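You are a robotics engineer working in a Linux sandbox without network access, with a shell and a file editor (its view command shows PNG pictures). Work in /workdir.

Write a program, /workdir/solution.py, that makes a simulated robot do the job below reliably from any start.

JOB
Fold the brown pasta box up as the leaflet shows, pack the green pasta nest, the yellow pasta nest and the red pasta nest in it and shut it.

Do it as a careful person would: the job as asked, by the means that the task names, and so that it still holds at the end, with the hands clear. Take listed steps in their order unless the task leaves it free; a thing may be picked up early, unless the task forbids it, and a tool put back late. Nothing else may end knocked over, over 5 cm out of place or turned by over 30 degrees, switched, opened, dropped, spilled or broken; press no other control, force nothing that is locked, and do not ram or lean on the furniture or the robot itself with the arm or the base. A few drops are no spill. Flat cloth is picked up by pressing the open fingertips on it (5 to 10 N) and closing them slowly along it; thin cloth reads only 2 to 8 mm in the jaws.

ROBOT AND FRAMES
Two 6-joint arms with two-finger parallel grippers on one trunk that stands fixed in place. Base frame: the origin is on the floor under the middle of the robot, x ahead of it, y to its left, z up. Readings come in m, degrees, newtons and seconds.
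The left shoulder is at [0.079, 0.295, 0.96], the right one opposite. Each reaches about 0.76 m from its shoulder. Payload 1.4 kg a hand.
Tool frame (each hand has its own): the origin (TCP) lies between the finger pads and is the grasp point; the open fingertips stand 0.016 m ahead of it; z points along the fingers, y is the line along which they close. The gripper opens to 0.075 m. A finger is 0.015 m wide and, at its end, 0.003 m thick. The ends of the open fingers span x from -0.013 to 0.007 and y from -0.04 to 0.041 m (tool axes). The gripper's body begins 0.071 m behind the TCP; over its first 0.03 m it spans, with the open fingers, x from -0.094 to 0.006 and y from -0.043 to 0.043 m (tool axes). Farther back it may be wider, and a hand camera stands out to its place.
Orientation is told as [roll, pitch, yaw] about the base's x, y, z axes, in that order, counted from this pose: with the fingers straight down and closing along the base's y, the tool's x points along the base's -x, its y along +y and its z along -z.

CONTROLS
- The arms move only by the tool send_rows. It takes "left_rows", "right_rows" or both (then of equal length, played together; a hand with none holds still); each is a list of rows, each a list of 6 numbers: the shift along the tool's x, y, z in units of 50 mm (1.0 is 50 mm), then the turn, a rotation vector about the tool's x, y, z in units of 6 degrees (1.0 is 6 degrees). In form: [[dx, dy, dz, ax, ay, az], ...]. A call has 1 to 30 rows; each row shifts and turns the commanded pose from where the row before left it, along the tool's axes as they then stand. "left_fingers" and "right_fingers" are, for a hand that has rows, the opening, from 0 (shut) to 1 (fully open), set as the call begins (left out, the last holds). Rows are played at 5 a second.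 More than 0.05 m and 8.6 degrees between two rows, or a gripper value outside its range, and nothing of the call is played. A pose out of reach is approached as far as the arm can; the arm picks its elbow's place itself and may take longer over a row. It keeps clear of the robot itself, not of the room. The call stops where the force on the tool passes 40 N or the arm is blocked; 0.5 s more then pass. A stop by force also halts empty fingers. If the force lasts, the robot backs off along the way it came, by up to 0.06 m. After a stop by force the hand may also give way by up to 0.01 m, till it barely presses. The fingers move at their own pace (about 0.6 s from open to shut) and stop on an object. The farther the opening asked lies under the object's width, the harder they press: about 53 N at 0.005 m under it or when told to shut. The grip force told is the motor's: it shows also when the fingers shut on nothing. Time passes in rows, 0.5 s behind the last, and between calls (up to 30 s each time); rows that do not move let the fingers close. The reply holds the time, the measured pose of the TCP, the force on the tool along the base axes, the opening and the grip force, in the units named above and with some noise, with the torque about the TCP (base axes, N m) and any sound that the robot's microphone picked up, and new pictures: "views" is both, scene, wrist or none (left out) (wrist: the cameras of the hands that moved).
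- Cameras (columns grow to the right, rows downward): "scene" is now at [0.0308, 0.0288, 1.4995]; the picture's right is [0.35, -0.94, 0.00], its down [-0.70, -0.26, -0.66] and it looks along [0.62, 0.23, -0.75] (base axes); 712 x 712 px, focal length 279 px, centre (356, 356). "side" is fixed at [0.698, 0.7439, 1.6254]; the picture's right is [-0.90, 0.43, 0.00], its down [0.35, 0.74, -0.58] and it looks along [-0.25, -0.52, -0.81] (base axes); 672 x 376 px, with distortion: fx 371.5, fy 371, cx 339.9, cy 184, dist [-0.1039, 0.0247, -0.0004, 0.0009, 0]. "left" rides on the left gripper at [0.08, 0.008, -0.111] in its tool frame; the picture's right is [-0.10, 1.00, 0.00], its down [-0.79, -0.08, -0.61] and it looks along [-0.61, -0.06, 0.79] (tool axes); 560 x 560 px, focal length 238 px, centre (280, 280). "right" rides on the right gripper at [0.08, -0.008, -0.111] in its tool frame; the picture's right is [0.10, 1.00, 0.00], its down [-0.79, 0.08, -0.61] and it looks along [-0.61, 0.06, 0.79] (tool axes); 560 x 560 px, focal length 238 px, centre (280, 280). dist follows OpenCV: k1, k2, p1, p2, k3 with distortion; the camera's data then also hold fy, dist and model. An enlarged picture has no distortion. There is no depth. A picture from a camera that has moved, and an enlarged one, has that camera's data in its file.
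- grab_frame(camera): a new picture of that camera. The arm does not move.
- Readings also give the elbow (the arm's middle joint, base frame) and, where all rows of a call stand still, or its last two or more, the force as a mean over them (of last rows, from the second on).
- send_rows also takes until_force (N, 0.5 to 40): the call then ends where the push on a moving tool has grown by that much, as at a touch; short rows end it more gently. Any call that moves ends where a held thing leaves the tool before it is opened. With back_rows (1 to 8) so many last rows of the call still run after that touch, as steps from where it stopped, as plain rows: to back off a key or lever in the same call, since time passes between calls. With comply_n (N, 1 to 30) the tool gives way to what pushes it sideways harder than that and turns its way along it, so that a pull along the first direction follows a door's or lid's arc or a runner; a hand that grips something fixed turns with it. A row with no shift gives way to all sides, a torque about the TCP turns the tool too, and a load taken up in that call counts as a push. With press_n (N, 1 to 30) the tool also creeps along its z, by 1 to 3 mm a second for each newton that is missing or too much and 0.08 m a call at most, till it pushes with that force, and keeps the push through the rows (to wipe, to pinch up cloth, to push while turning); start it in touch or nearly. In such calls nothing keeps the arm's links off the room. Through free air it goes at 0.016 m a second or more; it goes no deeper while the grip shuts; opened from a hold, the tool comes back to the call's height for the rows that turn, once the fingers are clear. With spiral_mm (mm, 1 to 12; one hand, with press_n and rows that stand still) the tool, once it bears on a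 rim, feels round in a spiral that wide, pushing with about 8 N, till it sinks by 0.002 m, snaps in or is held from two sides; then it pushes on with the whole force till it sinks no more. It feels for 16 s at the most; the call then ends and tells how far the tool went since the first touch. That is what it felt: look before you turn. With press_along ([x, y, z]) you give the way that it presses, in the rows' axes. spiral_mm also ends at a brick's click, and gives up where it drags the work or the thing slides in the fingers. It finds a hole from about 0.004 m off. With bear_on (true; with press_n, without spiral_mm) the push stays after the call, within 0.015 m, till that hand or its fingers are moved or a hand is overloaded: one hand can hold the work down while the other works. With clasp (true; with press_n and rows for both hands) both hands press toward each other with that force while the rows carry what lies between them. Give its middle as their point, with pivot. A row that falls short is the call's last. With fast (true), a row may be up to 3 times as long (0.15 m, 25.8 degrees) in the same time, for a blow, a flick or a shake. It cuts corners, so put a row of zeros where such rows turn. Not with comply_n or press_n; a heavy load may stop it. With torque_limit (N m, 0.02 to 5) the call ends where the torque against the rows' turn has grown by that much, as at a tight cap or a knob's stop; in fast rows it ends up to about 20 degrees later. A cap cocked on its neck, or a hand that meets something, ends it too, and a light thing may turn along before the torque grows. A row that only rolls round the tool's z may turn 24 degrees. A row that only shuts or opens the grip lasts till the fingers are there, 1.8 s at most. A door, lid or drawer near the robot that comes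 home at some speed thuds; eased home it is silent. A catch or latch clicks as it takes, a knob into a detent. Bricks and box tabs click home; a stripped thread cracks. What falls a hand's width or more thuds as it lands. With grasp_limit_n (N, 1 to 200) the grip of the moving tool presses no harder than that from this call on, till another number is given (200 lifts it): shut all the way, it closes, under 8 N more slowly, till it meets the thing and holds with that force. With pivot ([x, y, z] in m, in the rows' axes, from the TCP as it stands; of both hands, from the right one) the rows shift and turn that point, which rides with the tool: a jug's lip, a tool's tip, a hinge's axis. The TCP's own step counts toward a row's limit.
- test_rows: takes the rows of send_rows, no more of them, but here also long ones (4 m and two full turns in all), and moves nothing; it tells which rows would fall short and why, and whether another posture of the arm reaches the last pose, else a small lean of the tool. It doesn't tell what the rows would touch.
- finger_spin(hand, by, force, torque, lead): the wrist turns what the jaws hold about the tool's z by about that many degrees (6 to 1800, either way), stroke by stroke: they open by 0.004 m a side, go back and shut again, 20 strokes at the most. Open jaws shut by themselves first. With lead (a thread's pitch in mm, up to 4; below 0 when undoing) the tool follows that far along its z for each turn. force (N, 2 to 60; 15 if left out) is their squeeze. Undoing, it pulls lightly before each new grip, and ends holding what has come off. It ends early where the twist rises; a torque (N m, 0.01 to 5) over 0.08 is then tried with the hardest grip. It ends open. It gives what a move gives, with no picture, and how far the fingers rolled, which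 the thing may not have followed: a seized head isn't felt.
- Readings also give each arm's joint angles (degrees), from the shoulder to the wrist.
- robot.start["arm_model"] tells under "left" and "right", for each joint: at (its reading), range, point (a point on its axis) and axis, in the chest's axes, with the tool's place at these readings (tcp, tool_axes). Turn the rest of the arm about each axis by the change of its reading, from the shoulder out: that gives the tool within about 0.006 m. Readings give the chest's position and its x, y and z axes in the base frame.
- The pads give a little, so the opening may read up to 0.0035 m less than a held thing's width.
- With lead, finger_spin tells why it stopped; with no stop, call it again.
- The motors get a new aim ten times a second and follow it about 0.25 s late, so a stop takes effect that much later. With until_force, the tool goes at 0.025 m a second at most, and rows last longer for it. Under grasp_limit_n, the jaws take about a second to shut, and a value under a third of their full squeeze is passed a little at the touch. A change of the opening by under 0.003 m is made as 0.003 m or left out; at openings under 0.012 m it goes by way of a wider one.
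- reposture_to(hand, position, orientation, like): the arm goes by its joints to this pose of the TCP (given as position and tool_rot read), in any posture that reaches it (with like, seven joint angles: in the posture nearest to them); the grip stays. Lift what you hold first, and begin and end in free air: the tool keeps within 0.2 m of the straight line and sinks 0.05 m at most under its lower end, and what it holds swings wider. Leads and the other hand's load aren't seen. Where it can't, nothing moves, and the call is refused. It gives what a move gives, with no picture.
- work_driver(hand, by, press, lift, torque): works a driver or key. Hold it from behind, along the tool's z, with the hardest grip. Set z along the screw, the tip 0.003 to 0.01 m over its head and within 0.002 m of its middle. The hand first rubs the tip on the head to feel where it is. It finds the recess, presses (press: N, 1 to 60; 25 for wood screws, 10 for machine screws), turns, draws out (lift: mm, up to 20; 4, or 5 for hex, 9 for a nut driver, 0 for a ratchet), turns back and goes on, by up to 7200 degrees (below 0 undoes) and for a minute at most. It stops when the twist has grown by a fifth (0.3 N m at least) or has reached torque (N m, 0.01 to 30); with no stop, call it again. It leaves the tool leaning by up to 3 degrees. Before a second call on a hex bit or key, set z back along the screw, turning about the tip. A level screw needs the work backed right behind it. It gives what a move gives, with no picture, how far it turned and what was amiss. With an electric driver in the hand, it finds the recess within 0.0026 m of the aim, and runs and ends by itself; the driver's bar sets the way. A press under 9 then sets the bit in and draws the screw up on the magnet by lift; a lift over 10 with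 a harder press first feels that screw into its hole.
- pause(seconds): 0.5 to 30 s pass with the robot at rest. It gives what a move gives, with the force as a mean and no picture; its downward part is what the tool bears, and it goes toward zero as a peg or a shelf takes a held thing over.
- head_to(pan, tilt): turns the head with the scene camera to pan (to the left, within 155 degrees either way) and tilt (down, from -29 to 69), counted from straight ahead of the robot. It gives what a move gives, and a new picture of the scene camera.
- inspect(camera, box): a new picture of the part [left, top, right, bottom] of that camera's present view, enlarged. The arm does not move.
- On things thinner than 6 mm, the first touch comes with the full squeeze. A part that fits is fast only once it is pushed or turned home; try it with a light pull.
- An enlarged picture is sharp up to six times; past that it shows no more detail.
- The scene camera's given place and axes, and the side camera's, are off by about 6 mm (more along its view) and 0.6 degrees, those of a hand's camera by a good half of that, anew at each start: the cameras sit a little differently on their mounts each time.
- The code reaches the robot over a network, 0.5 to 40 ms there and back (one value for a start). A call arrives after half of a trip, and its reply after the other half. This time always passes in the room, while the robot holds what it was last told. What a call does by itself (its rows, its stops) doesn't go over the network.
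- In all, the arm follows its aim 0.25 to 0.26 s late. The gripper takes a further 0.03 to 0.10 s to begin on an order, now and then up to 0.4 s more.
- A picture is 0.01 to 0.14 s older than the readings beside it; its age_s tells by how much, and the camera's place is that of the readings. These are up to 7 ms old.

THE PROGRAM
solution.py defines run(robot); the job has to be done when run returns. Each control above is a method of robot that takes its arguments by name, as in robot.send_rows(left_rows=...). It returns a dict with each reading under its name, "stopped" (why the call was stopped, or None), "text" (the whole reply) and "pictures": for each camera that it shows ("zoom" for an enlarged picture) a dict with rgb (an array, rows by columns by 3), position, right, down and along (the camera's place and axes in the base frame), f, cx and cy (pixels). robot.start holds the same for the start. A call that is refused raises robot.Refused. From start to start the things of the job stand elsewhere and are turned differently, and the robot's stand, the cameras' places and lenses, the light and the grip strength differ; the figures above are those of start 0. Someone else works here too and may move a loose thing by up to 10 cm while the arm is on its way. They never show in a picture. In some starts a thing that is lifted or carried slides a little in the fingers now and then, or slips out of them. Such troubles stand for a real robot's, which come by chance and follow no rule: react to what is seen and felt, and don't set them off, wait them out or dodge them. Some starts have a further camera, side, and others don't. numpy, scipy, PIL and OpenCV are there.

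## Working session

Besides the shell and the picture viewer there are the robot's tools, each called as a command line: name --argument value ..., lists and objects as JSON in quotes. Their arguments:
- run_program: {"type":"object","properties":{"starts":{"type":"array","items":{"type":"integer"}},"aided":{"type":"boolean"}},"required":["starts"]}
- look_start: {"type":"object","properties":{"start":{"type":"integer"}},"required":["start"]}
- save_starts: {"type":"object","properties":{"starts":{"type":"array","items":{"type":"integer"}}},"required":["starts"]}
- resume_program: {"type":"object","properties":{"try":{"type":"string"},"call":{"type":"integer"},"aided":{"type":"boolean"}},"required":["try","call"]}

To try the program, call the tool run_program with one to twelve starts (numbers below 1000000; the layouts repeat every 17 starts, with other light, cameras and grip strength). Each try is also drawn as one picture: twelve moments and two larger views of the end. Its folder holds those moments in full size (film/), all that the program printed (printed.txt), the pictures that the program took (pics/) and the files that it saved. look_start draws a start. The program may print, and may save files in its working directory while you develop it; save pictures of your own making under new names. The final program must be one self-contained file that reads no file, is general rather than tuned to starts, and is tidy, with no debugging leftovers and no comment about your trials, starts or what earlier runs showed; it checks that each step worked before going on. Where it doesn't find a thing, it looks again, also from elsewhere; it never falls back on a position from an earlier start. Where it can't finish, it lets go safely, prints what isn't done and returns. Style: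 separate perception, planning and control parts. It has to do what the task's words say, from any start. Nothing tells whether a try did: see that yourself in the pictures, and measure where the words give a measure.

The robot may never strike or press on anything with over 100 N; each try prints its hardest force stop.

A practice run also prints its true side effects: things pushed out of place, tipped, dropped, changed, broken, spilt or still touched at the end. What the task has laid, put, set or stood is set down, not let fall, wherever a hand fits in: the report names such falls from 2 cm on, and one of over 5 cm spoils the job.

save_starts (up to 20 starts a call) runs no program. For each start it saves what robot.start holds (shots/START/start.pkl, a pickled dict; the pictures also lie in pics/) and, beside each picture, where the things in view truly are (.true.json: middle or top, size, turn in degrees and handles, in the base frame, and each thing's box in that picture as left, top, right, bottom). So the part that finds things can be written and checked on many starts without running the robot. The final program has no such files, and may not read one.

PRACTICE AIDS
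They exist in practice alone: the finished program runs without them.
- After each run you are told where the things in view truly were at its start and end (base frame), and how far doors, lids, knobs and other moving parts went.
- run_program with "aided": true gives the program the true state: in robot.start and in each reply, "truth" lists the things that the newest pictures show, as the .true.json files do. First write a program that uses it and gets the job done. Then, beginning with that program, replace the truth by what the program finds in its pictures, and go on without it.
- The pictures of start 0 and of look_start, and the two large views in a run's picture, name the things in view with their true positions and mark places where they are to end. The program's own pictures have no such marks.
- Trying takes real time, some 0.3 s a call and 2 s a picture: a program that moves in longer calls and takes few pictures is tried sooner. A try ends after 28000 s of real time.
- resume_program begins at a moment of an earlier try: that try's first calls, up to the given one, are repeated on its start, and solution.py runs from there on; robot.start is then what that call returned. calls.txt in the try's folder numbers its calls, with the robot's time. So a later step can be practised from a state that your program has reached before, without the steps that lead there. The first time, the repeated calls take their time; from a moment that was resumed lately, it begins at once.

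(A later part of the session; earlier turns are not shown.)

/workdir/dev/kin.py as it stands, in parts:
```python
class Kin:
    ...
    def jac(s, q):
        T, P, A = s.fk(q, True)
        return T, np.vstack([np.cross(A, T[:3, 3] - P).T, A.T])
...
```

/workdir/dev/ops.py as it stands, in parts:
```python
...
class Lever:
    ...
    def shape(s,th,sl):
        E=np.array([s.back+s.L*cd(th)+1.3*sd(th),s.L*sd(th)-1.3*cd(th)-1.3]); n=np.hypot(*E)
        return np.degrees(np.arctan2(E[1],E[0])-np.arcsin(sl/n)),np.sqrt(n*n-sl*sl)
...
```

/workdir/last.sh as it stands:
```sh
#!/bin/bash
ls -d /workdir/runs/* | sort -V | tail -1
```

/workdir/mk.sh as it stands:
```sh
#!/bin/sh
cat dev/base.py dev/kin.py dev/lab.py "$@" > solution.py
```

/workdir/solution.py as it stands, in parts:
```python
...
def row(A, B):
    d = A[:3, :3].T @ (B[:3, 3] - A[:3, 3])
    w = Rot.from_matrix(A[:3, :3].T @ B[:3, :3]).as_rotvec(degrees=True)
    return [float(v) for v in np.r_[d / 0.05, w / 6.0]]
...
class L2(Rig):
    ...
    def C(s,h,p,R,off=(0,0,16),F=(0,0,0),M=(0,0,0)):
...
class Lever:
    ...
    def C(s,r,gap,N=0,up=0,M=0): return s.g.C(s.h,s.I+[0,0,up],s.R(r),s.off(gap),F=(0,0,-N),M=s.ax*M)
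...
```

```bash
cd /workdir; mkdir -p src
cat > src/a_math.py <<'E'
"""Folds a pasta box from its flat blank, packs three pasta nests in it and shuts it.

Lengths are in mm, angles in degrees (joint angles in radians) and forces in N.
"""
import itertools

import cv2
import numpy as np
from scipy.ndimage import gaussian_filter1d
from scipy.optimize import least_squares
from scipy.spatial.transform import Rotation

HANDS = ('left', 'right')
X, Y, Z = np.eye(3)


class Trouble(Exception):
    """A step of the job can't be done."""


# ======================================================================================
# Geometry
# ======================================================================================

def sind(angle):
    return np.sin(np.radians(angle))


def cosd(angle):
    return np.cos(np.radians(angle))


def unit(v):
    v = np.asarray(v, float)
    return v / (np.linalg.norm(v, axis=-1, keepdims=True) + 1e-12)


def dot(a, b):
    return (a * b).sum(-1)


def turn(axis, degrees):
    """Rotation matrices about one axis."""
    x, y, z = unit(axis)
    k = np.array([[0, -z, y], [z, 0, -x], [-y, x, 0]])
    a = np.radians(degrees)[..., None, None]
    return np.eye(3) + np.sin(a) * k + (1 - np.cos(a)) * (k @ k)


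def rotate(rotation, v):
    return (rotation @ np.asarray(v, float)[..., None])[..., 0]


def pose(position=(0, 0, 0), rotation=np.eye(3)):
    position = np.asarray(position, float)
    out = np.zeros(np.broadcast_shapes(position.shape[:-1], rotation.shape[:-2]) + (4, 4))
    out[..., :3, :3], out[..., :3, 3], out[..., 3, 3] = rotation, position, 1
    return out


def inverse(frame):
    back = np.swapaxes(frame[..., :3, :3], -1, -2)
    return pose(-rotate(back, frame[..., :3, 3]), back)


def place(frame, points):
    """Points (n, 3), or one point, carried by each of the frames."""
    points = np.asarray(points, float)
    if points.ndim == 1:
        return rotate(frame[..., :3, :3], points) + frame[..., :3, 3]
    return points @ np.swapaxes(frame[..., :3, :3], -1, -2) + frame[..., None, :3, 3]


def swing(point, axis, degrees):
    """The motion of turning about a line."""
    rotation = turn(axis, degrees)
    return pose(point - rotate(rotation, point), rotation)


def twist(v):
    """The pose for a shift and a rotation vector (radians)."""
    return pose(v[:3], Rotation.from_rotvec(v[3:6]).as_matrix())


def untwist(frame):
    return np.concatenate([frame[..., :3, 3], Rotation.from_matrix(frame[..., :3, :3]).as_rotvec()], -1)


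def between(a, b, share):
    step = untwist(inverse(a) @ b)
    return a @ twist(step * share)


def nearest_rotation(matrix):
    u, _, v = np.linalg.svd(matrix)
    return u @ v


def angle_about(axis, a, b):
    """Signed angle (radians) from a to b, seen along the axis."""
    return np.arctan2(dot(np.cross(a, b), axis), dot(a, b) - dot(a, axis) * dot(b, axis))


def pointing(z, x):
    """The rotation whose z axis is z and whose x axis is as near to x as it can be."""
    z = unit(z)
    x = unit(x - z * dot(z, np.asarray(x, float))[..., None])
    return np.stack([x, np.cross(z, x), z], -1)


def held_at(point, rotation, spot):
    """The tool pose that has its spot (tool frame) at the point."""
    return pose(point - rotate(rotation, spot), rotation)
E
cat > src/c_arm.py <<'E'


# ======================================================================================
# Model of an arm
# ======================================================================================

class Chain:
    """The six joints of an arm, as the robot describes them."""

    USED = [0, 1, 3, 4, 5, 6]

    def __init__(self, start, hand):
        model = start['arm_model'][hand]
        chest = np.array(start['chest position']) * 1000
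        self.home = np.radians(model['at'])[self.USED]
        self.low, self.high = np.radians(model['range'])[self.USED].T
        self.points = np.array(model['point'])[self.USED] * 1000 + chest
        self.axes = unit(np.array(model['axis'])[self.USED])
        self.tool = pose(np.array(model['tcp']) * 1000 + chest, nearest_rotation(np.array(model['tool_axes']).T))
        self.wrist = self.points[5] + self.axes[5] * dot(self.points[4] - self.points[5], self.axes[5])

    def links(self, q):
        """How each link has moved from its home pose: (..., 6, 4, 4)."""
        moved, out = np.eye(4), []
        for i in range(6):
            moved = moved @ swing(self.points[i], self.axes[i], np.degrees(q[..., i] - self.home[i]))
            out.append(moved)
        return np.stack(out, -3)

    def forward(self, q):
        return self.links(q)[..., 5, :, :] @ self.tool

    def joints(self, q):
        """A point on each joint's axis, and that axis."""
        links = self.links(q)
        return rotate(links[..., :3, :3], self.points) + links[..., :3, 3], rotate(links[..., :3, :3], self.axes)

    def torques(self, q, point, force):
        """The joint torques (N m) that make the tool push with a force at a point."""
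        points, axes = self.joints(q)
        return dot(axes, np.cross(point[..., None, :] - points, np.asarray(force)[..., None, :])) / 1000

    def solve(self, tool):
        """Joint angles for tool poses. Beyond reach the elbow comes out past straight."""
        p, a = self.points, self.axes
        moved = tool @ inverse(self.tool)
        normal = a[1]
        wrist = place(moved, self.wrist) - p[0]
        outward = np.cross(normal, Z)
        d0 = angle_about(a[0], outward * np.sign(outward @ (self.wrist - p[0])), wrist)
        back = turn(a[0], -np.degrees(d0))
        wrist, rest = rotate(back, wrist) + p[0], back @ moved[..., :3, :3]
        aim = rotate(rest, a[5])
        d4 = (np.arcsin(np.clip(aim @ normal, -1, 1)) - np.arcsin(a[5] @ normal)) * np.sign(np.cross(a[4], a[5]) @ normal)
        tilt = turn(a[4], np.degrees(d4))
        pitch = angle_about(normal, rotate(tilt, a[5]), aim)
        lean = turn(normal, np.degrees(pitch))
        d5 = angle_about(a[5], a[4], rotate(np.swapaxes(lean @ tilt, -1, -2) @ rest, a[4]))
        span = wrist - rotate(lean, self.wrist - p[3]) - p[1]
        upper, fore = p[2] - p[1], p[3] - p[2]
        cosine = (dot(span, span) - upper @ upper - fore @ fore) / (2 * np.sqrt((upper @ upper) * (fore @ fore)))
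        bend = np.arccos(np.clip(cosine, -1, 1)) - 3 * np.maximum(cosine - 1, 0)
        bent = angle_about(normal, upper, fore)
        d2 = np.sign(bent) * bend - bent
        d1 = angle_about(normal, upper + rotate(turn(normal, np.degrees(d2)), fore), span)
        q = self.home + np.stack([d0, d1, d2, pitch - d1 - d2, d4, d5], -1)
        middle = (self.low + self.high) / 2
        return (q - middle + np.pi) % (2 * np.pi) - np.pi + middle

    def margin(self, q):
        """Degrees left to the nearest joint's end, or to a stretched elbow."""
        low = np.maximum(self.low, np.radians([-180, -180, 20, -180, -180, -180]))
        return np.degrees(np.minimum(q - low, self.high - q).min(-1))
E
cat > /tmp/t.py <<'E'
import pickle,time
for f in ('a_math','c_arm'): exec(open(f'/workdir/src/{f}.py').read())
for n in (0,3,9):
  st=pickle.load(open(f'/workdir/shots/{n}/start.pkl','rb'))
  for h in HANDS:
    c=Chain(st,h); q=c.home+np.random.default_rng(0).uniform(-1,1,(2000,6))*[1,.6,.9,.9,1.2,1.2]
    T=c.forward(q); t=time.time(); q2=c.solve(T); t=time.time()-t
    e=np.linalg.norm(c.forward(q2)[:,:3,3]-T[:,:3,3],axis=1)
    print(h,np.percentile(np.abs(q2-q).max(1),[50,90,99]),np.percentile(e,[50,90]),t,place(inverse(c.tool),c.wrist).round(1))
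E
python3 /tmp/t.py
```

```text
left [0.00012101 0.00030763 0.00053172] [0.02758734 0.04774915] 0.0027539730072021484 [ -43.9    0.  -166.2]
right [0.00016378 0.00026442 0.00044849] [0.04828039 0.05118411] 0.002420663833618164 [ -44.    -0.  -166.2]
left [0.00011509 0.00028525 0.0005132 ] [0.02579005 0.04454417] 0.0028641223907470703 [ -44.1   -0.  -166.3]
right [5.65311264e-05 1.38219014e-04 3.41063635e-04] [0.01387029 0.01751968] 0.002430438995361328 [ -44.1    0.  -166.3]
left [0.00016896 0.0002933  0.00056358] [0.04287861 0.04355525] 0.0023849010467529297 [ -43.9    0.  -166.3]
right [5.42281754e-05 1.22538094e-04 2.28554278e-04] [0.01368196 0.01832533] 0.0023288726806640625 [ -44.    -0.  -166.3]
```

```bash
cd /workdir; cat >> src/c_arm.py <<'E'


class Arm:
    """An arm with what is known of how its true pose differs from its readings."""

    STIFFNESS = np.array([310, 300, 300, 20, 18, 12.0])
    FRICTION = np.array([1.0, 1.5, 1.5, 0.12, 0.1, 0.1])
    GIVE = np.array([0.0, 0.0, 0.0, 0.0, 0.0, 0.0])

    def __init__(self, start, hand):
        self.hand = hand
        self.chain = Chain(start, hand)
        self.offsets, self.shift, self.mount = np.zeros(6), np.zeros(3), np.zeros(6)
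        self.camera = inverse(self.read_pose(start)) @ camera_pose(start['pictures'][hand])
        self.camera[:3, 3] = 80, 7.5 if hand == 'left' else -7.5, -111

    def read_pose(self, reply):
        rotation = Rotation.from_euler('xyz', reply[self.hand + '_tool_rot'], degrees=True).as_matrix()
        return pose(np.array(reply[self.hand + '_position']) * 1000, rotation * [-1, 1, -1])

    def read_joints(self, reply):
        return self.chain.solve(self.read_pose(reply))

    def sag(self, q):
        """How far the hand's weight bends the wrist beyond what the motors read."""
        return self.GIVE * self.chain.torques(q, place(self.chain.forward(q), (-40, 0, -110)), (0, 0, -9.0)) * (np.arange(6) > 2)

    def true_joints(self, q, aim=None):
        """The joints' true angles at readings q, with the motors aiming at aim."""
        torque = 0 if aim is None else self.STIFFNESS * (aim - q)
        return q + self.offsets + self.sag(q) - self.GIVE * torque

    def tool(self, q):
        return pose(self.shift) @ self.chain.forward(q)

    def solve(self, tool):
        return self.chain.solve(pose(-self.shift) @ tool)

    def aim(self, q, force=(0, 0, 0), spot=(0, 0, 0)):
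        """What to tell the motors, so that the joints truly stand at q while the tool's spot pushes with the force."""
        torque = self.chain.torques(q, place(self.chain.forward(q), spot), force)
        return q - self.offsets - self.sag(q) + torque * (1 / self.STIFFNESS + self.GIVE)

    def push(self, q, aim, spot):
        """The force with which the tool's spot pushes, as the motors' lag shows it."""
        levers = self.chain.torques(q, place(self.chain.forward(q), spot), np.eye(3)).T
        return np.linalg.lstsq(levers / self.FRICTION[:, None], self.STIFFNESS * (aim - q) / self.FRICTION, rcond=None)[0]


def camera_pose(picture):
    return pose(np.array(picture['position']) * 1000, nearest_rotation(np.c_[picture['right'], picture['down'], picture['along']]))
E
cat > src/f_rig.py <<'E'


# ======================================================================================
# Control
# ======================================================================================

FAST, STEADY, SLOW = 35.0, 12.0, 4.0
FULL_GAP = 75.0


class Rig:
    """Moves the arms along paths of motor angles and keeps track of what they were told."""

    def __init__(self, robot, start):
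        self.robot, self.reply = robot, robot.start
        self.arms = {hand: Arm(start, hand) for hand in HANDS}
        self.aims = {hand: self.read(hand) for hand in HANDS}

    def read(self, hand):
        return self.arms[hand].read_joints(self.reply)

    def joints(self, hand):
        return self.arms[hand].true_joints(self.read(hand), self.aims[hand])

    def tool(self, hand):
        return self.arms[hand].tool(self.joints(hand))

    def gap(self, hand):
        return self.reply[hand + '_finger_gap'] * 1000

    def push(self, hand, spot):
        return self.arms[hand].push(self.read(hand), self.aims[hand], spot)

    def _rows(self, hand, aims, pace):
        """The aims, evenly spaced at about pace mm a row."""
        chain = self.arms[hand].chain
        aims = np.vstack([self.aims[hand], aims])
        share = np.linspace(0, len(aims) - 1, 4 * len(aims) + 20)
        aims = np.stack([np.interp(share, np.arange(len(aims)), joint) for joint in aims.T], 1)
        tools = chain.forward(aims)
        steps = untwist(inverse(tools[:-1]) @ tools[1:])
        cost = np.maximum(np.linalg.norm(steps[:, :3], axis=1) / pace,
                          np.degrees(np.linalg.norm(steps[:, 3:], axis=1)) / min(7.5, 0.5 * pace))
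        cost = np.r_[0, np.cumsum(cost + 1e-9)]
        marks = np.linspace(0, cost[-1], int(np.ceil(cost[-1])) + 1)[1:]
        return np.stack([np.interp(marks, cost, joint) for joint in aims.T], 1)

    def play(self, paths, pace=STEADY, gaps=None, rest=0, **options):
        """Sends each hand in paths along its aims. Tells whether they ran to the end."""
        paths = {hand: self._rows(hand, aims, pace) for hand, aims in paths.items()}
        count = max(len(aims) for aims in paths.values()) + rest
        paths = {hand: aims[np.minimum(np.arange(count), len(aims) - 1)] for hand, aims in paths.items()}
        for first in range(0, count, 30):
            call = dict(options)
            if first + 30 < count:
                call.pop('views', None)
            for hand, aims in paths.items():
                tools = self.arms[hand].chain.forward(np.vstack([self.aims[hand], aims[first:first + 30]]))
                steps = untwist(inverse(tools[:-1]) @ tools[1:])
                call[hand + '_rows'] = (steps / np.r_[[50] * 3, [np.radians(6)] * 3]).tolist()
                if gaps and hand in gaps:
                    call[hand + '_fingers'] = float(np.clip(gaps[hand] / FULL_GAP, 0, 1))
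            self.reply = self.robot.send_rows(**call)
            if self.reply['stopped'] or 'out of reach' in self.reply['text']:
                for hand in (HANDS if self.reply['stopped'] else paths):
                    self.aims[hand] = self.read(hand)
                return False
            for hand, aims in paths.items():
                self.aims[hand] = aims[first:first + 30][-1]
        return True
E
cat > dev/lab2.py <<'E'
import pickle
np.set_printoptions(precision=1, suppress=True, linewidth=170)
_log=open('log.txt','w')
def log(*a): print(*a,file=_log,flush=True)
SHORT = {'left side': 'L', 'right side': 'R', 'left front ear': 'lf', 'right front ear': 'rf', 'left back ear': 'lb', 'right back ear': 'rb', 'front wall': 'F', 'wall top': 'T', 'inner wall': 'I', 'back wall': 'B', 'lid': 'D', 'lid flap': 'P', 'left lid wing': 'lw', 'right lid wing': 'rw'}
def angles(r):
    tr = {t['name'][16:]: t for t in r.get('truth', [])}
    a = ' '.join(f"{k}={tr[n]['now']:.0f}" for n, k in SHORT.items() if n in tr and abs(tr[n]['now']) > 0.5)
    return a + ''.join(f" |{t['centre'][0]*1000:.0f},{t['centre'][1]*1000:.0f},{t['centre'][2]*1000:.0f},{t['yaw']:.0f}" + (f" tilt {t['tilt']}" if t['tilt'] else '') for t in r.get('truth', []) if t['name'] == 'brown pasta box')
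def box_truth(r):
    t = [t for t in r['truth'] if t['name'] == 'brown pasta box'][0]
    return pose([t['centre'][0]*1000, t['centre'][1]*1000, 750], turn(Z,t['yaw']))
def slim(r): return {k:v for k,v in r.items()}
E
cat > dev/e5.py <<'E'
def run(robot):
    g=Rig(robot,robot.start); B=box_truth(robot.start); rng=np.random.default_rng(2); data=[]
    park={h:g.arms[h].solve(pose([280,s*480,1050],np.diag([-1.,1,-1]))) for h,s in (('left',1),('right',-1))}
    g.play({h:[park[h]] for h in HANDS},FAST)
    d=B[:3,3]-[30,0,1500]; r=robot.head_to(pan=float(np.degrees(np.arctan2(d[1],d[0]))),tilt=60); p=r['pictures']['scene']; data.append(('scene',0,r))
    c=place(inverse(camera_pose(p)),place(B,[0,65,0])); u,v=p['f']*c[:2]/c[2]+356
    data.append(('zoom',0,robot.inspect(camera='scene',box=[int(u-95),int(v-95),int(u+95),int(v+95)])))
    for h in HANDS:
        a=g.arms[h]; base=a.chain.points[0]
        def pick(zr,box):
            while True:
                p=place(B,[rng.uniform(-box[0],box[0]),rng.uniform(-box[1],box[1]),rng.uniform(*zr)])
                az=np.degrees(np.arctan2(*(p-base)[1::-1]))
                R=turn(Z,az)@turn(Y,rng.uniform(-45,20))@turn(X,rng.uniform(-35,35))@turn(Z,rng.uniform(-110,110))@np.diag([-1.,1,-1])
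                T=held_at(p,R,[1,0,16]); q=a.solve(T); C=T@a.camera; e=rotate(R,[-0.3,0,0.95]); hit=place(inverse(B),C[:3,3]+e*(750-C[2,3])/e[2])
                low=place(T,[[-94,45,-45],[-94,-45,-45],[95,0,-111]])[:,2].min()
                if a.chain.margin(q)<14 or abs(hit[0])>80 or abs(hit[1]-20)>110 or C[0,3]<230 or e[2]>-0.6 or low<775: continue
                return p,R,q
        def travel(q):
            T=g.tool(h); T[2,3]=max(T[2,3],850); U=a.tool(q); U[2,3]=max(U[2,3],850)
            g.play({h:a.aim(np.array([a.solve(T),a.solve(U),q]))},FAST,gaps={h:gap},rest=1,views='wrist')
        gap=75
        for i in range(16):
            p,R,q=pick((30,200),(130,130)); travel(q); data.append((h,g.aims[h].copy(),g.reply))
        gap=0
        for i in range(6):
            p,R,q=pick((0,0),(60,50)); low=min([[6,2.5,16],[6,-2.5,16],[-4,2.5,16],[-4,-2.5,16]],key=lambda s:rotate(R,s)[2])
            travel(a.solve(held_at(p+[0,0,30],R,low))); z=22
            while True:
                g.play({h:[a.aim(a.solve(held_at(p+[0,0,z],R,low)))]},SLOW)
                t=place(g.tool(h),low); z-=3
                if t[2]-(750+z+3)>4 or z<-30: break
            q=g.joints(h); log(h,i,'touch',t,rotate(R,Z)*100)
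            for F in ((0,0,-6),(0,0,-16),(0,0,-28),(4,0,-22),(-4,0,-22),(0,4,-22),(0,-4,-22),(0,0,-16),(0,0,-6)):
                g.play({h:[a.aim(q,F,low)]},SLOW,rest=1,**({'views':'wrist'} if F[2] in (-6,-28) else {})); data.append((h+'%d'%i,g.aims[h].copy(),g.reply,low))
                if i<2: log(F,place(g.tool(h),low)-t,g.push(h,low),angles(g.reply))
        gap=75; travel(park[h])
    pickle.dump((B,robot.start,data),open('data.pkl','wb'))
E
cat > mk.sh <<'E'
#!/bin/sh
cat src/[a-y]_*.py dev/lab2.py "$@" > solution.py
E
./mk.sh dev/e5.py
```

```text
(no output)
```

run_program --starts '[9]' --aided true

```text
start 9: the program ran to its end; ended at 413 s after 221 calls; force stops 0; side effects: none; picture: runs/016_start9/film.png
truly, at the start (base frame, m): brown pasta box middle [0.392, 0.069, 0.751], turned 45.0 degrees; green pasta nest middle [0.655, -0.325, 0.771], turned 47.0 degrees; brown pasta box inside top [0.391, 0.07, 0.753], turned 45.0 degrees; yellow pasta nest middle [0.589, -0.264, 0.771], turned 97.0 degrees; red pasta nest middle [0.523, -0.202, 0.771], turned 147.0 degrees; brown pasta box left back ear middle [0.24, 0.058, 0.751], turned to 0.0 degrees (shut 90.0, open 0.0); brown pasta box left side middle [0.31, -0.013, 0.751], turned to 0.0 degrees (shut 90.0, open 0.0); brown pasta box back wall middle [0.321, 0.14, 0.751], turned to -0.0 degrees (shut 90.0, open 0.0); brown pasta box left lid wing middle [0.177, 0.135, 0.751], turned to 0.0 degrees (shut 90.0, open 0.0); brown pasta box lid middle [0.253, 0.208, 0.751], turned to 0.0 degrees (shut 90.0, open 0.0); brown pasta box left front ear middle [0.383, -0.085, 0.751], turned to -0.0 degrees (shut 90.0, open 0.0); brown pasta box front wall middle [0.464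, -0.002, 0.751], turned to -0.0 degrees (shut 90.0, open 0.0); pasta board middle [0.589, -0.264, 0.754], turned 47.0 degrees; brown pasta box right back ear middle [0.403, 0.221, 0.751], turned to 0.0 degrees (shut 90.0, open 0.0); brown pasta box wall top middle [0.483, -0.022, 0.751], turned to -0.0 degrees (shut 90.0, open 0.0); brown pasta box lid flap middle [0.189, 0.272, 0.751], turned to 0.0 degrees (shut 90.0, open 0.0)
truly, at the end (base frame, m): brown pasta box middle [0.402, 0.077, 0.752], turned 46.0 degrees; green pasta nest middle [0.655, -0.325, 0.771], turned 47.0 degrees; brown pasta box inside top [0.401, 0.078, 0.753], turned 46.0 degrees; yellow pasta nest middle [0.589, -0.264, 0.771], turned 97.0 degrees; red pasta nest middle [0.523, -0.202, 0.771], turned 147.0 degrees; box leaflet middle [0.505, 0.453, 0.883], turned -38.0 degrees; pasta board middle [0.589, -0.264, 0.754], turned 47.0 degrees; brown pasta box left front ear middle [0.395, -0.077, 0.752], turned to 0.0 degrees (shut 90.0, open 0.0); brown pasta box inner wall middle [0.513, -0.031, 0.752], turned to -0.0 degrees (shut 90.0, open 0.0); brown pasta box wall top middle [0.494, -0.013, 0.752], turned to -0.0 degrees (shut 90.0, open 0.0); brown pasta box right lid wing middle [0.333, 0.291, 0.752], turned to 0.0 degrees (shut 90.0, open 0.0); brown pasta box front wall middle [0.474, 0.006, 0.752], turned to 0.0 degrees (shut 90.0, open 0.0); brown pasta box right back ear middle [0.411, 0.229, 0.752], turned to 0.0 degrees (shut 90.0, open 0.0); brown pasta box left side middle [0.321, -0.006, 0.752], turned to 0.0 degrees (shut 90.0, open 0.0); brown pasta box lid middle [0.262, 0.214, 0.752], turned to -0.0 degrees (shut 90.0, open 0.0); brown pasta box lid flap middle [0.196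, 0.277, 0.751], turned to 0.0 degrees (shut 90.0, open 0.0)
truly, parts that move: brown pasta box left back ear turns from 90 (shut) to 0 (open) degrees: 0 at the start, 0 to 0 on the way, 0 at the end; brown pasta box left side turns from 90 (shut) to 0 (open) degrees: 0 at the start, 0 to 0 on the way, 0 at the end; brown pasta box back wall turns from 90 (shut) to 0 (open) degrees: -0 at the start, -0 to -0 on the way, 0 at the end; brown pasta box left lid wing turns from 90 (shut) to 0 (open) degrees: 0 at the start, 0 to 0 on the way, 0 at the end; brown pasta box lid turns from 90 (shut) to 0 (open) degrees: 0 at the start, 0 to 0 on the way, -0 at the end; brown pasta box left front ear turns from 90 (shut) to 0 (open) degrees: -0 at the start, -0 to -0 on the way, 0 at the end; brown pasta box front wall turns from 90 (shut) to 0 (open) degrees: -0 at the start, -0 to -0 on the way, 0 at the end; brown pasta box right back ear turns from 90 (shut) to 0 (open) degrees: 0 at the start, 0 to 0 on the way, 0 at the end
```

```bash
cd /workdir; head -50 $(./last.sh)/log.txt
```

```text
left 0 touch [418.  108.1 776.2] [ 29.5  40.5 -86.6]
(0, 0, -6) [-1.1 -3.3 -3.6] [ 0.3  0.4 -2.7]  |392,69,751,45
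(0, 0, -16) [ -4.3 -12.3 -12. ] [ 0.3  1.8 -5.7]  |392,69,751,45
(0, 0, -28) [ -7.5 -19.4 -22.5] [ 0.4  0.9 -7.5]  |392,69,751,45
(4, 0, -22) [  2.7 -20.2 -19.6] [ 1.7  1.  -2.8]  |393,69,752,45
(-4, 0, -22) [-16.1 -14.2 -21.1] [-0.7  0.7 -2.8]  |392,69,752,45
(0, 4, -22) [-10.3  -7.2 -18.3] [ 0.4  1.9 -2.8]  |392,69,752,45
(0, -4, -22) [ -4.4 -26.7 -21.8] [ 0.6  0.2 -3.2]  |392,69,752,45
(0, 0, -16) [ -5.3 -13.3 -16.7] [-0.2  0.8 -0.1]  |392,69,752,45
(0, 0, -6) [-1.9 -6.4 -5.8] [ 0.1  1.2 -0.8]  |392,69,752,45
left 1 touch [422.9  68.1 776.2] [-19.3 -46.5 -86.4]
(0, 0, -6) [-1.5  2.9 -1.6] [ 0.2 -0.9 -4.7]  |392,69,752,45
(0, 0, -16) [-5.2 10.3 -8.8] [-0.2 -0.9 -6.2]  |392,69,752,45
(0, 0, -28) [ -8.7  18.9 -18.1] [-0.5 -0.5 -6.8]  |392,69,752,45
(4, 0, -22) [  7.3  12.4 -14.8] [ 0.8 -0.7 -3.2]  |392,69,752,45
(-4, 0, -22) [-21.3  17.9 -15.6] [-0.6 -1.2 -4.3]  |392,69,752,45
(0, 4, -22) [-12.   25.5 -17.9] [ 0.4 -0.1 -2.8]  |392,69,752,45
(0, -4, -22) [ -5.7   5.8 -13.8] [-0.  -1.2 -3. ]  |392,69,752,45
(0, 0, -16) [ -5.7  10.1 -11.5] [-0.1  0.1 -2.2]  |392,69,752,45
(0, 0, -6) [-1.7  5.1 -4.3] [ 0.1 -0.9 -1.7]  |392,69,752,45
left 2 touch [456.4  64.9 758. ] [ 48.9  18.2 -85.3]
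left 3 touch [412.9  63.7 776. ] [ 11.4  37.1 -92.1]
left 4 touch [416.7  91.4 777. ] [-15.8 -26.7 -95.1]
left 5 touch [426.5  61.  777.4] [-32.7 -28.8 -90. ]
right 0 touch [390.6  92.7 754.1] [ 39.3  39.9 -82.8]
(0, 0, -6) [-0.7  0.1 -0.9] [ 0.1 -0.6 -4.9]  |395,73,751,45
(0, 0, -16) [-2.6 -1.4 -4. ] [ -0.2  -2.  -12.3]  |395,73,751,45
(0, 0, -28) [ -7.2  -6.2 -12.7] [ -2.   -7.1 -16.4]  |395,73,751,45
(4, 0, -22) [-1.2 -3.7 -5.5] [  3.9  -1.3 -19.7]  |395,73,751,45
(-4, 0, -22) [-6.8 -3.8 -8.4] [ -4.6  -4.5 -15.4]  |395,73,751,45
(0, 4, -22) [-3.5 -1.1 -5. ] [ -0.6   0.4 -16.8]  |395,73,751,45
(0, -4, -22) [-4.4 -4.8 -7.7] [ -0.7  -7.1 -17.1]  |395,73,751,45
(0, 0, -16) [-2.8 -0.8 -3.9] [  0.1  -2.1 -12.5]  |395,74,751,45
(0, 0, -6) [-0.5  1.  -0.6] [-0.7 -2.2 -3.8]  |395,74,751,45
right 1 touch [411.6 128.3 755.7] [-22.5  29.2 -92.9]
(0, 0, -6) [-0.6 -0.1 -0.3] [ 0.5  0.6 -6.1]  |395,74,751,45
(0, 0, -16) [-1.1 -1.7 -3.3] [ -0.   -0.2 -13.3]  |395,74,751,45
(0, 0, -28) [-3.8 -5.6 -9.4] [ -0.2  -0.8 -20.4]  |395,74,751,45
(4, 0, -22) [ 1.5 -3.8 -4.7] [  3.   -0.5 -18. ]  |395,74,751,45
(-4, 0, -22) [-5.7 -3.4 -6.4] [ -3.5  -0.5 -16.8]  |395,74,751,45
(0, 4, -22) [-2.6 -0.  -4.3] [  1.    4.5 -18.7]  |395,74,751,45
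(0, -4, -22) [-1.7 -6.4 -6.9] [  0.9  -2.2 -18. ]  |395,74,751,45
(0, 0, -16) [-1.  -1.6 -3.5] [ -0.2  -0.3 -12.9]  |395,74,751,45
(0, 0, -6) [-0.7  0.1 -0.5] [ 0.5  0.8 -5.9]  |395,74,751,45
right 2 touch [409.9  34.9 752.6] [ 51.7  39.8 -75.8]
right 3 touch [436.7  65.  753.3] [ 31.7 -10.  -94.3]
right 4 touch [461.6  90.  754.4] [ 48.8  28.5 -82.5]
right 5 touch [418.2  42.5 755.4] [ -9.2  20.6 -97.4]
```

```bash
cd /workdir; cat > /tmp/load.py <<'E'
import pickle,time,os,glob,sys
os.chdir('/tmp')
for f in sorted(glob.glob('/workdir/src/[a-y]_*.py'))+['/workdir/dev/lab2.py']: exec(compile(open(f).read(),f,'exec'))
E
cat > /tmp/t.py <<'E'
exec(open('/tmp/load.py').read())
B,st,data=pickle.load(open('/workdir/runs/016_start9/data.pkl','rb'))
A={h:Arm(st,h) for h in HANDS}
for d in data:
    if d[0] in HANDS:
        a=A[d[0]]; q=a.read_joints(d[2]); print(d[0][0],np.degrees(q).round(),np.degrees(d[1]-q).round(1),a.chain.forward(d[1])[:3,3]-a.chain.forward(q)[:3,3],d[2]['stopped'],'reach' in d[2]['text'])
E
python3 /tmp/t.py | awk 'NR%2==0'; grep -v '^[0-9]* *[0-9.]* *s* *send' runs/016_start9/calls.txt | head -5; head -5 runs/016_start9/calls.txt | cut -c1-200
```

```text
l [ 40.  13. 109.  62.  84. -63.] [-0.   0.1  0.4 -0.  -0.3 -0.1] [-2.1  0.9 -1.9] None False
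l [ -5.  25. 134.   7.  49.  43.] [-0.1  0.5  0.1 -0.1 -0.1  0.2] [-1.4  0.1 -2.4] None False
l [  4.  19. 118.  47.  71.  76.] [ 0.  -0.1  0.5 -0.7 -0.1  0.6] [-0.3 -0.5 -1.5] None False
l [ 56.  28. 121.  11. 111. -71.] [-0.2  0.4  0.1 -0.4  0.2 -0.2] [ 1.2  1.5 -2.2] None False
l [ 26.   8. 120.  28.  84.  42.] [-0.1  0.1  0.3 -0.4 -0.3 -0.5] [-0.4  0.1 -1.5] None False
l [ -3.   1. 122.  40.  57.  62.] [ 0.1 -0.2  0.3 -0.1 -0.2  0.5] [-0.8 -0.9  0.3] None False
l [  19.   44.   85.   53.   57. -101.] [-0.2  0.7 -0.  -0.2 -0.3 -0.4] [-0.4  0.4 -4.5] None False
l [ 52.   6. 124.  38.  89. -32.] [-0.   0.1  0.2 -0.4 -0.3 -0.2] [-0.4 -0.5 -1.6] None False
r [ 57.  52.  74.  28. 119. -17.] [-0.4  0.9 -0.4 -0.3  0.3 -0. ] [ 3.8 -2.4 -5.2] None False
r [  52.   17.  105.   48.   88. -102.] [-0.4  0.6 -0.5 -0.   0.4 -0.4] [ 4.3 -0.4 -1.1] None False
r [ 61.  50.  63.  53.  95. -23.] [-0.4  0.3  0.6 -0.8  0.4 -0. ] [ 3.8 -2.7 -4.8] None False
r [36. 37. 89. 44. 65. -6.] [-0.   0.7  0.1 -0.5  0.1 -0.3] [ 0.8 -0.4 -5.1] None False
r [ 56.  22. 121.  16. 101. -86.] [-0.2  1.   0.2 -1.1  0.7 -0.3] [ 2.7 -1.2 -4.9] None False
r [ 44.  42.  82.  50. 114.  67.] [-0.1  1.1 -0.6 -0.4  0.4  0.2] [ 3.3  0.1 -5.5] None False
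r [41. 60. 52. 46. 80. 32.] [-0.2 -0.7  1.5 -0.8 -0.1 -0.4] [ 0.1 -3.1 -0.8] None False
r [ 53.  45.  73.  47.  95. -92.] [-0.1 -0.3  0.6  0.2  0.2 -0.5] [-0.7 -3.1 -0.3] None False
2 3.2 s head_to
3 3.2 s inspect
1 2.0 s send_rows
2 3.2 s head_to
3 3.2 s inspect
4 6.0 s send_rows
5 10.3 s send_rows
```

```bash
cd /workdir; cat > /tmp/t.py <<'E'
exec(open('/tmp/load.py').read())
B,st,data=pickle.load(open('/workdir/runs/016_start9/data.pkl','rb'))
A={h:Arm(st,h) for h in HANDS}
np.set_printoptions(precision=4)
for h in HANDS:
  a=A[h]; fr=[d for d in data if d[0]==h]
  Q=np.array([a.read_joints(d[2]) for d in fr]); AIM=np.array([d[1] for d in fr])
  c=a.chain.forward(Q)[:,:3,3].mean(0)
  fix=lambda v,aim:a.chain.solve(pose(c)@twist(v)@pose(-c)@a.chain.forward(aim))
  o=least_squares(lambda v:(fix(v,AIM)-Q).ravel(),np.zeros(6)); v=o.x; print(h,v[:3],np.degrees(v[3:]),np.degrees(o.fun.reshape(-1,6).std(0)))
  groups=[[d for d in data if d[0]==h+str(i)] for i in range(6)]
  if h=='left': groups=[groups[2]]
  def res(x):
    out=[]
    for G in groups:
        q=np.array([a.read_joints(d[2]) for d in G]); aim=fix(v,np.array([d[1] for d in G])); tau=a.STIFFNESS*(aim-q); low=G[0][3]
        F=np.array([a.push(qq,aa,low) for qq,aa in zip(q,aim)])
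        tip=place(a.chain.forward(q-x[:6]*tau),low)-F*[x[6],x[6],x[7]]-np.array([box_truth(d[2])[:3,3] for d in G])*[1,1,0]
        out.append(tip-np.median(tip,0))
    return np.r_[np.concatenate(out).ravel(),(x[:6]-[.001,.001,.001,.025,.025,.025])/[.002,.002,.002,.03,.03,.03],x[6:]/0.1]
  o=least_squares(res,np.zeros(8),loss='soft_l1',x_scale=[.001]*3+[.01]*3+[.1]*2); print(o.x,np.sqrt(np.diag(np.linalg.inv(o.jac.T@o.jac)))*.5); print(o.fun[:-8].reshape(-1,9,3).std(1).round(1).T)
  for G in groups: print([angles(d[2])[2:] for d in G[::2]])
E
python3 /tmp/t.py
```

```text
left [ 0.1363 -0.2622  2.1791] [-0.1489 -0.075  -0.1612] [0.1024 0.238  0.319  0.4006 0.296  0.395 ]
[ 0.0019  0.0022  0.0018  0.0032  0.0152  0.0234 -0.0127  0.0191] [0.0007 0.0004 0.0002 0.0016 0.0028 0.0147 0.05   0.0411]
[[2.3]
 [1. ]
 [1.9]]
['392,69,752,45', '392,69,751,45', '392,69,751,45', '392,69,751,45', '392,69,752,45']
right [-1.3288  1.8773  3.9374] [0.4764 0.0172 0.2414] [0.1356 0.5213 0.5463 0.3815 0.3012 0.3287]
[0.0015 0.0011 0.001  0.0075 0.0054 0.0166 0.1045 0.0004] [0.0002 0.0001 0.0001 0.0006 0.0009 0.0118 0.0403 0.0179]
[[0.8 1.  0.8 0.6 1.1 0.8]
 [0.8 1.  0.6 0.6 0.7 0.5]
 [1.7 1.1 1.1 0.5 1.8 0.4]]
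['395,73,751,45', '395,73,751,45', '395,73,751,45', '395,73,751,45', '395,74,751,45']
['395,74,751,45', '395,74,751,45', '395,74,751,45', '395,74,751,45', '395,74,751,45']
['399,76,751,45', '399,76,751,45', '399,76,751,45', '399,76,751,45', '399,76,751,45']
['399,76,751,45', '399,76,751,45', '399,76,751,45', '399,76,751,45', '399,76,751,45']
['401,78,751,46', '401,78,751,46', '402,78,751,46', '402,78,751,46', '402,78,751,46']
['402,78,751,46', '402,78,751,46', '402,78,751,46', '402,78,751,46', '402,78,751,46']
```

```bash
cd /workdir; ls; wc -l src/* dev/*
```

```text
dev
last.sh
log.txt
mk.sh
pics
runs
shots
solution.py
src
start0
  113 src/a_math.py
  124 src/c_arm.py
   70 src/f_rig.py
   87 dev/base.py
   22 dev/e1.py
   25 dev/e2.py
    6 dev/e3.py
   20 dev/e4.py
   38 dev/e5.py
   12 dev/grid.py
   62 dev/kin.py
   50 dev/lab.py
   13 dev/lab2.py
   62 dev/ops.py
   66 dev/vis0.py
  770 total
```

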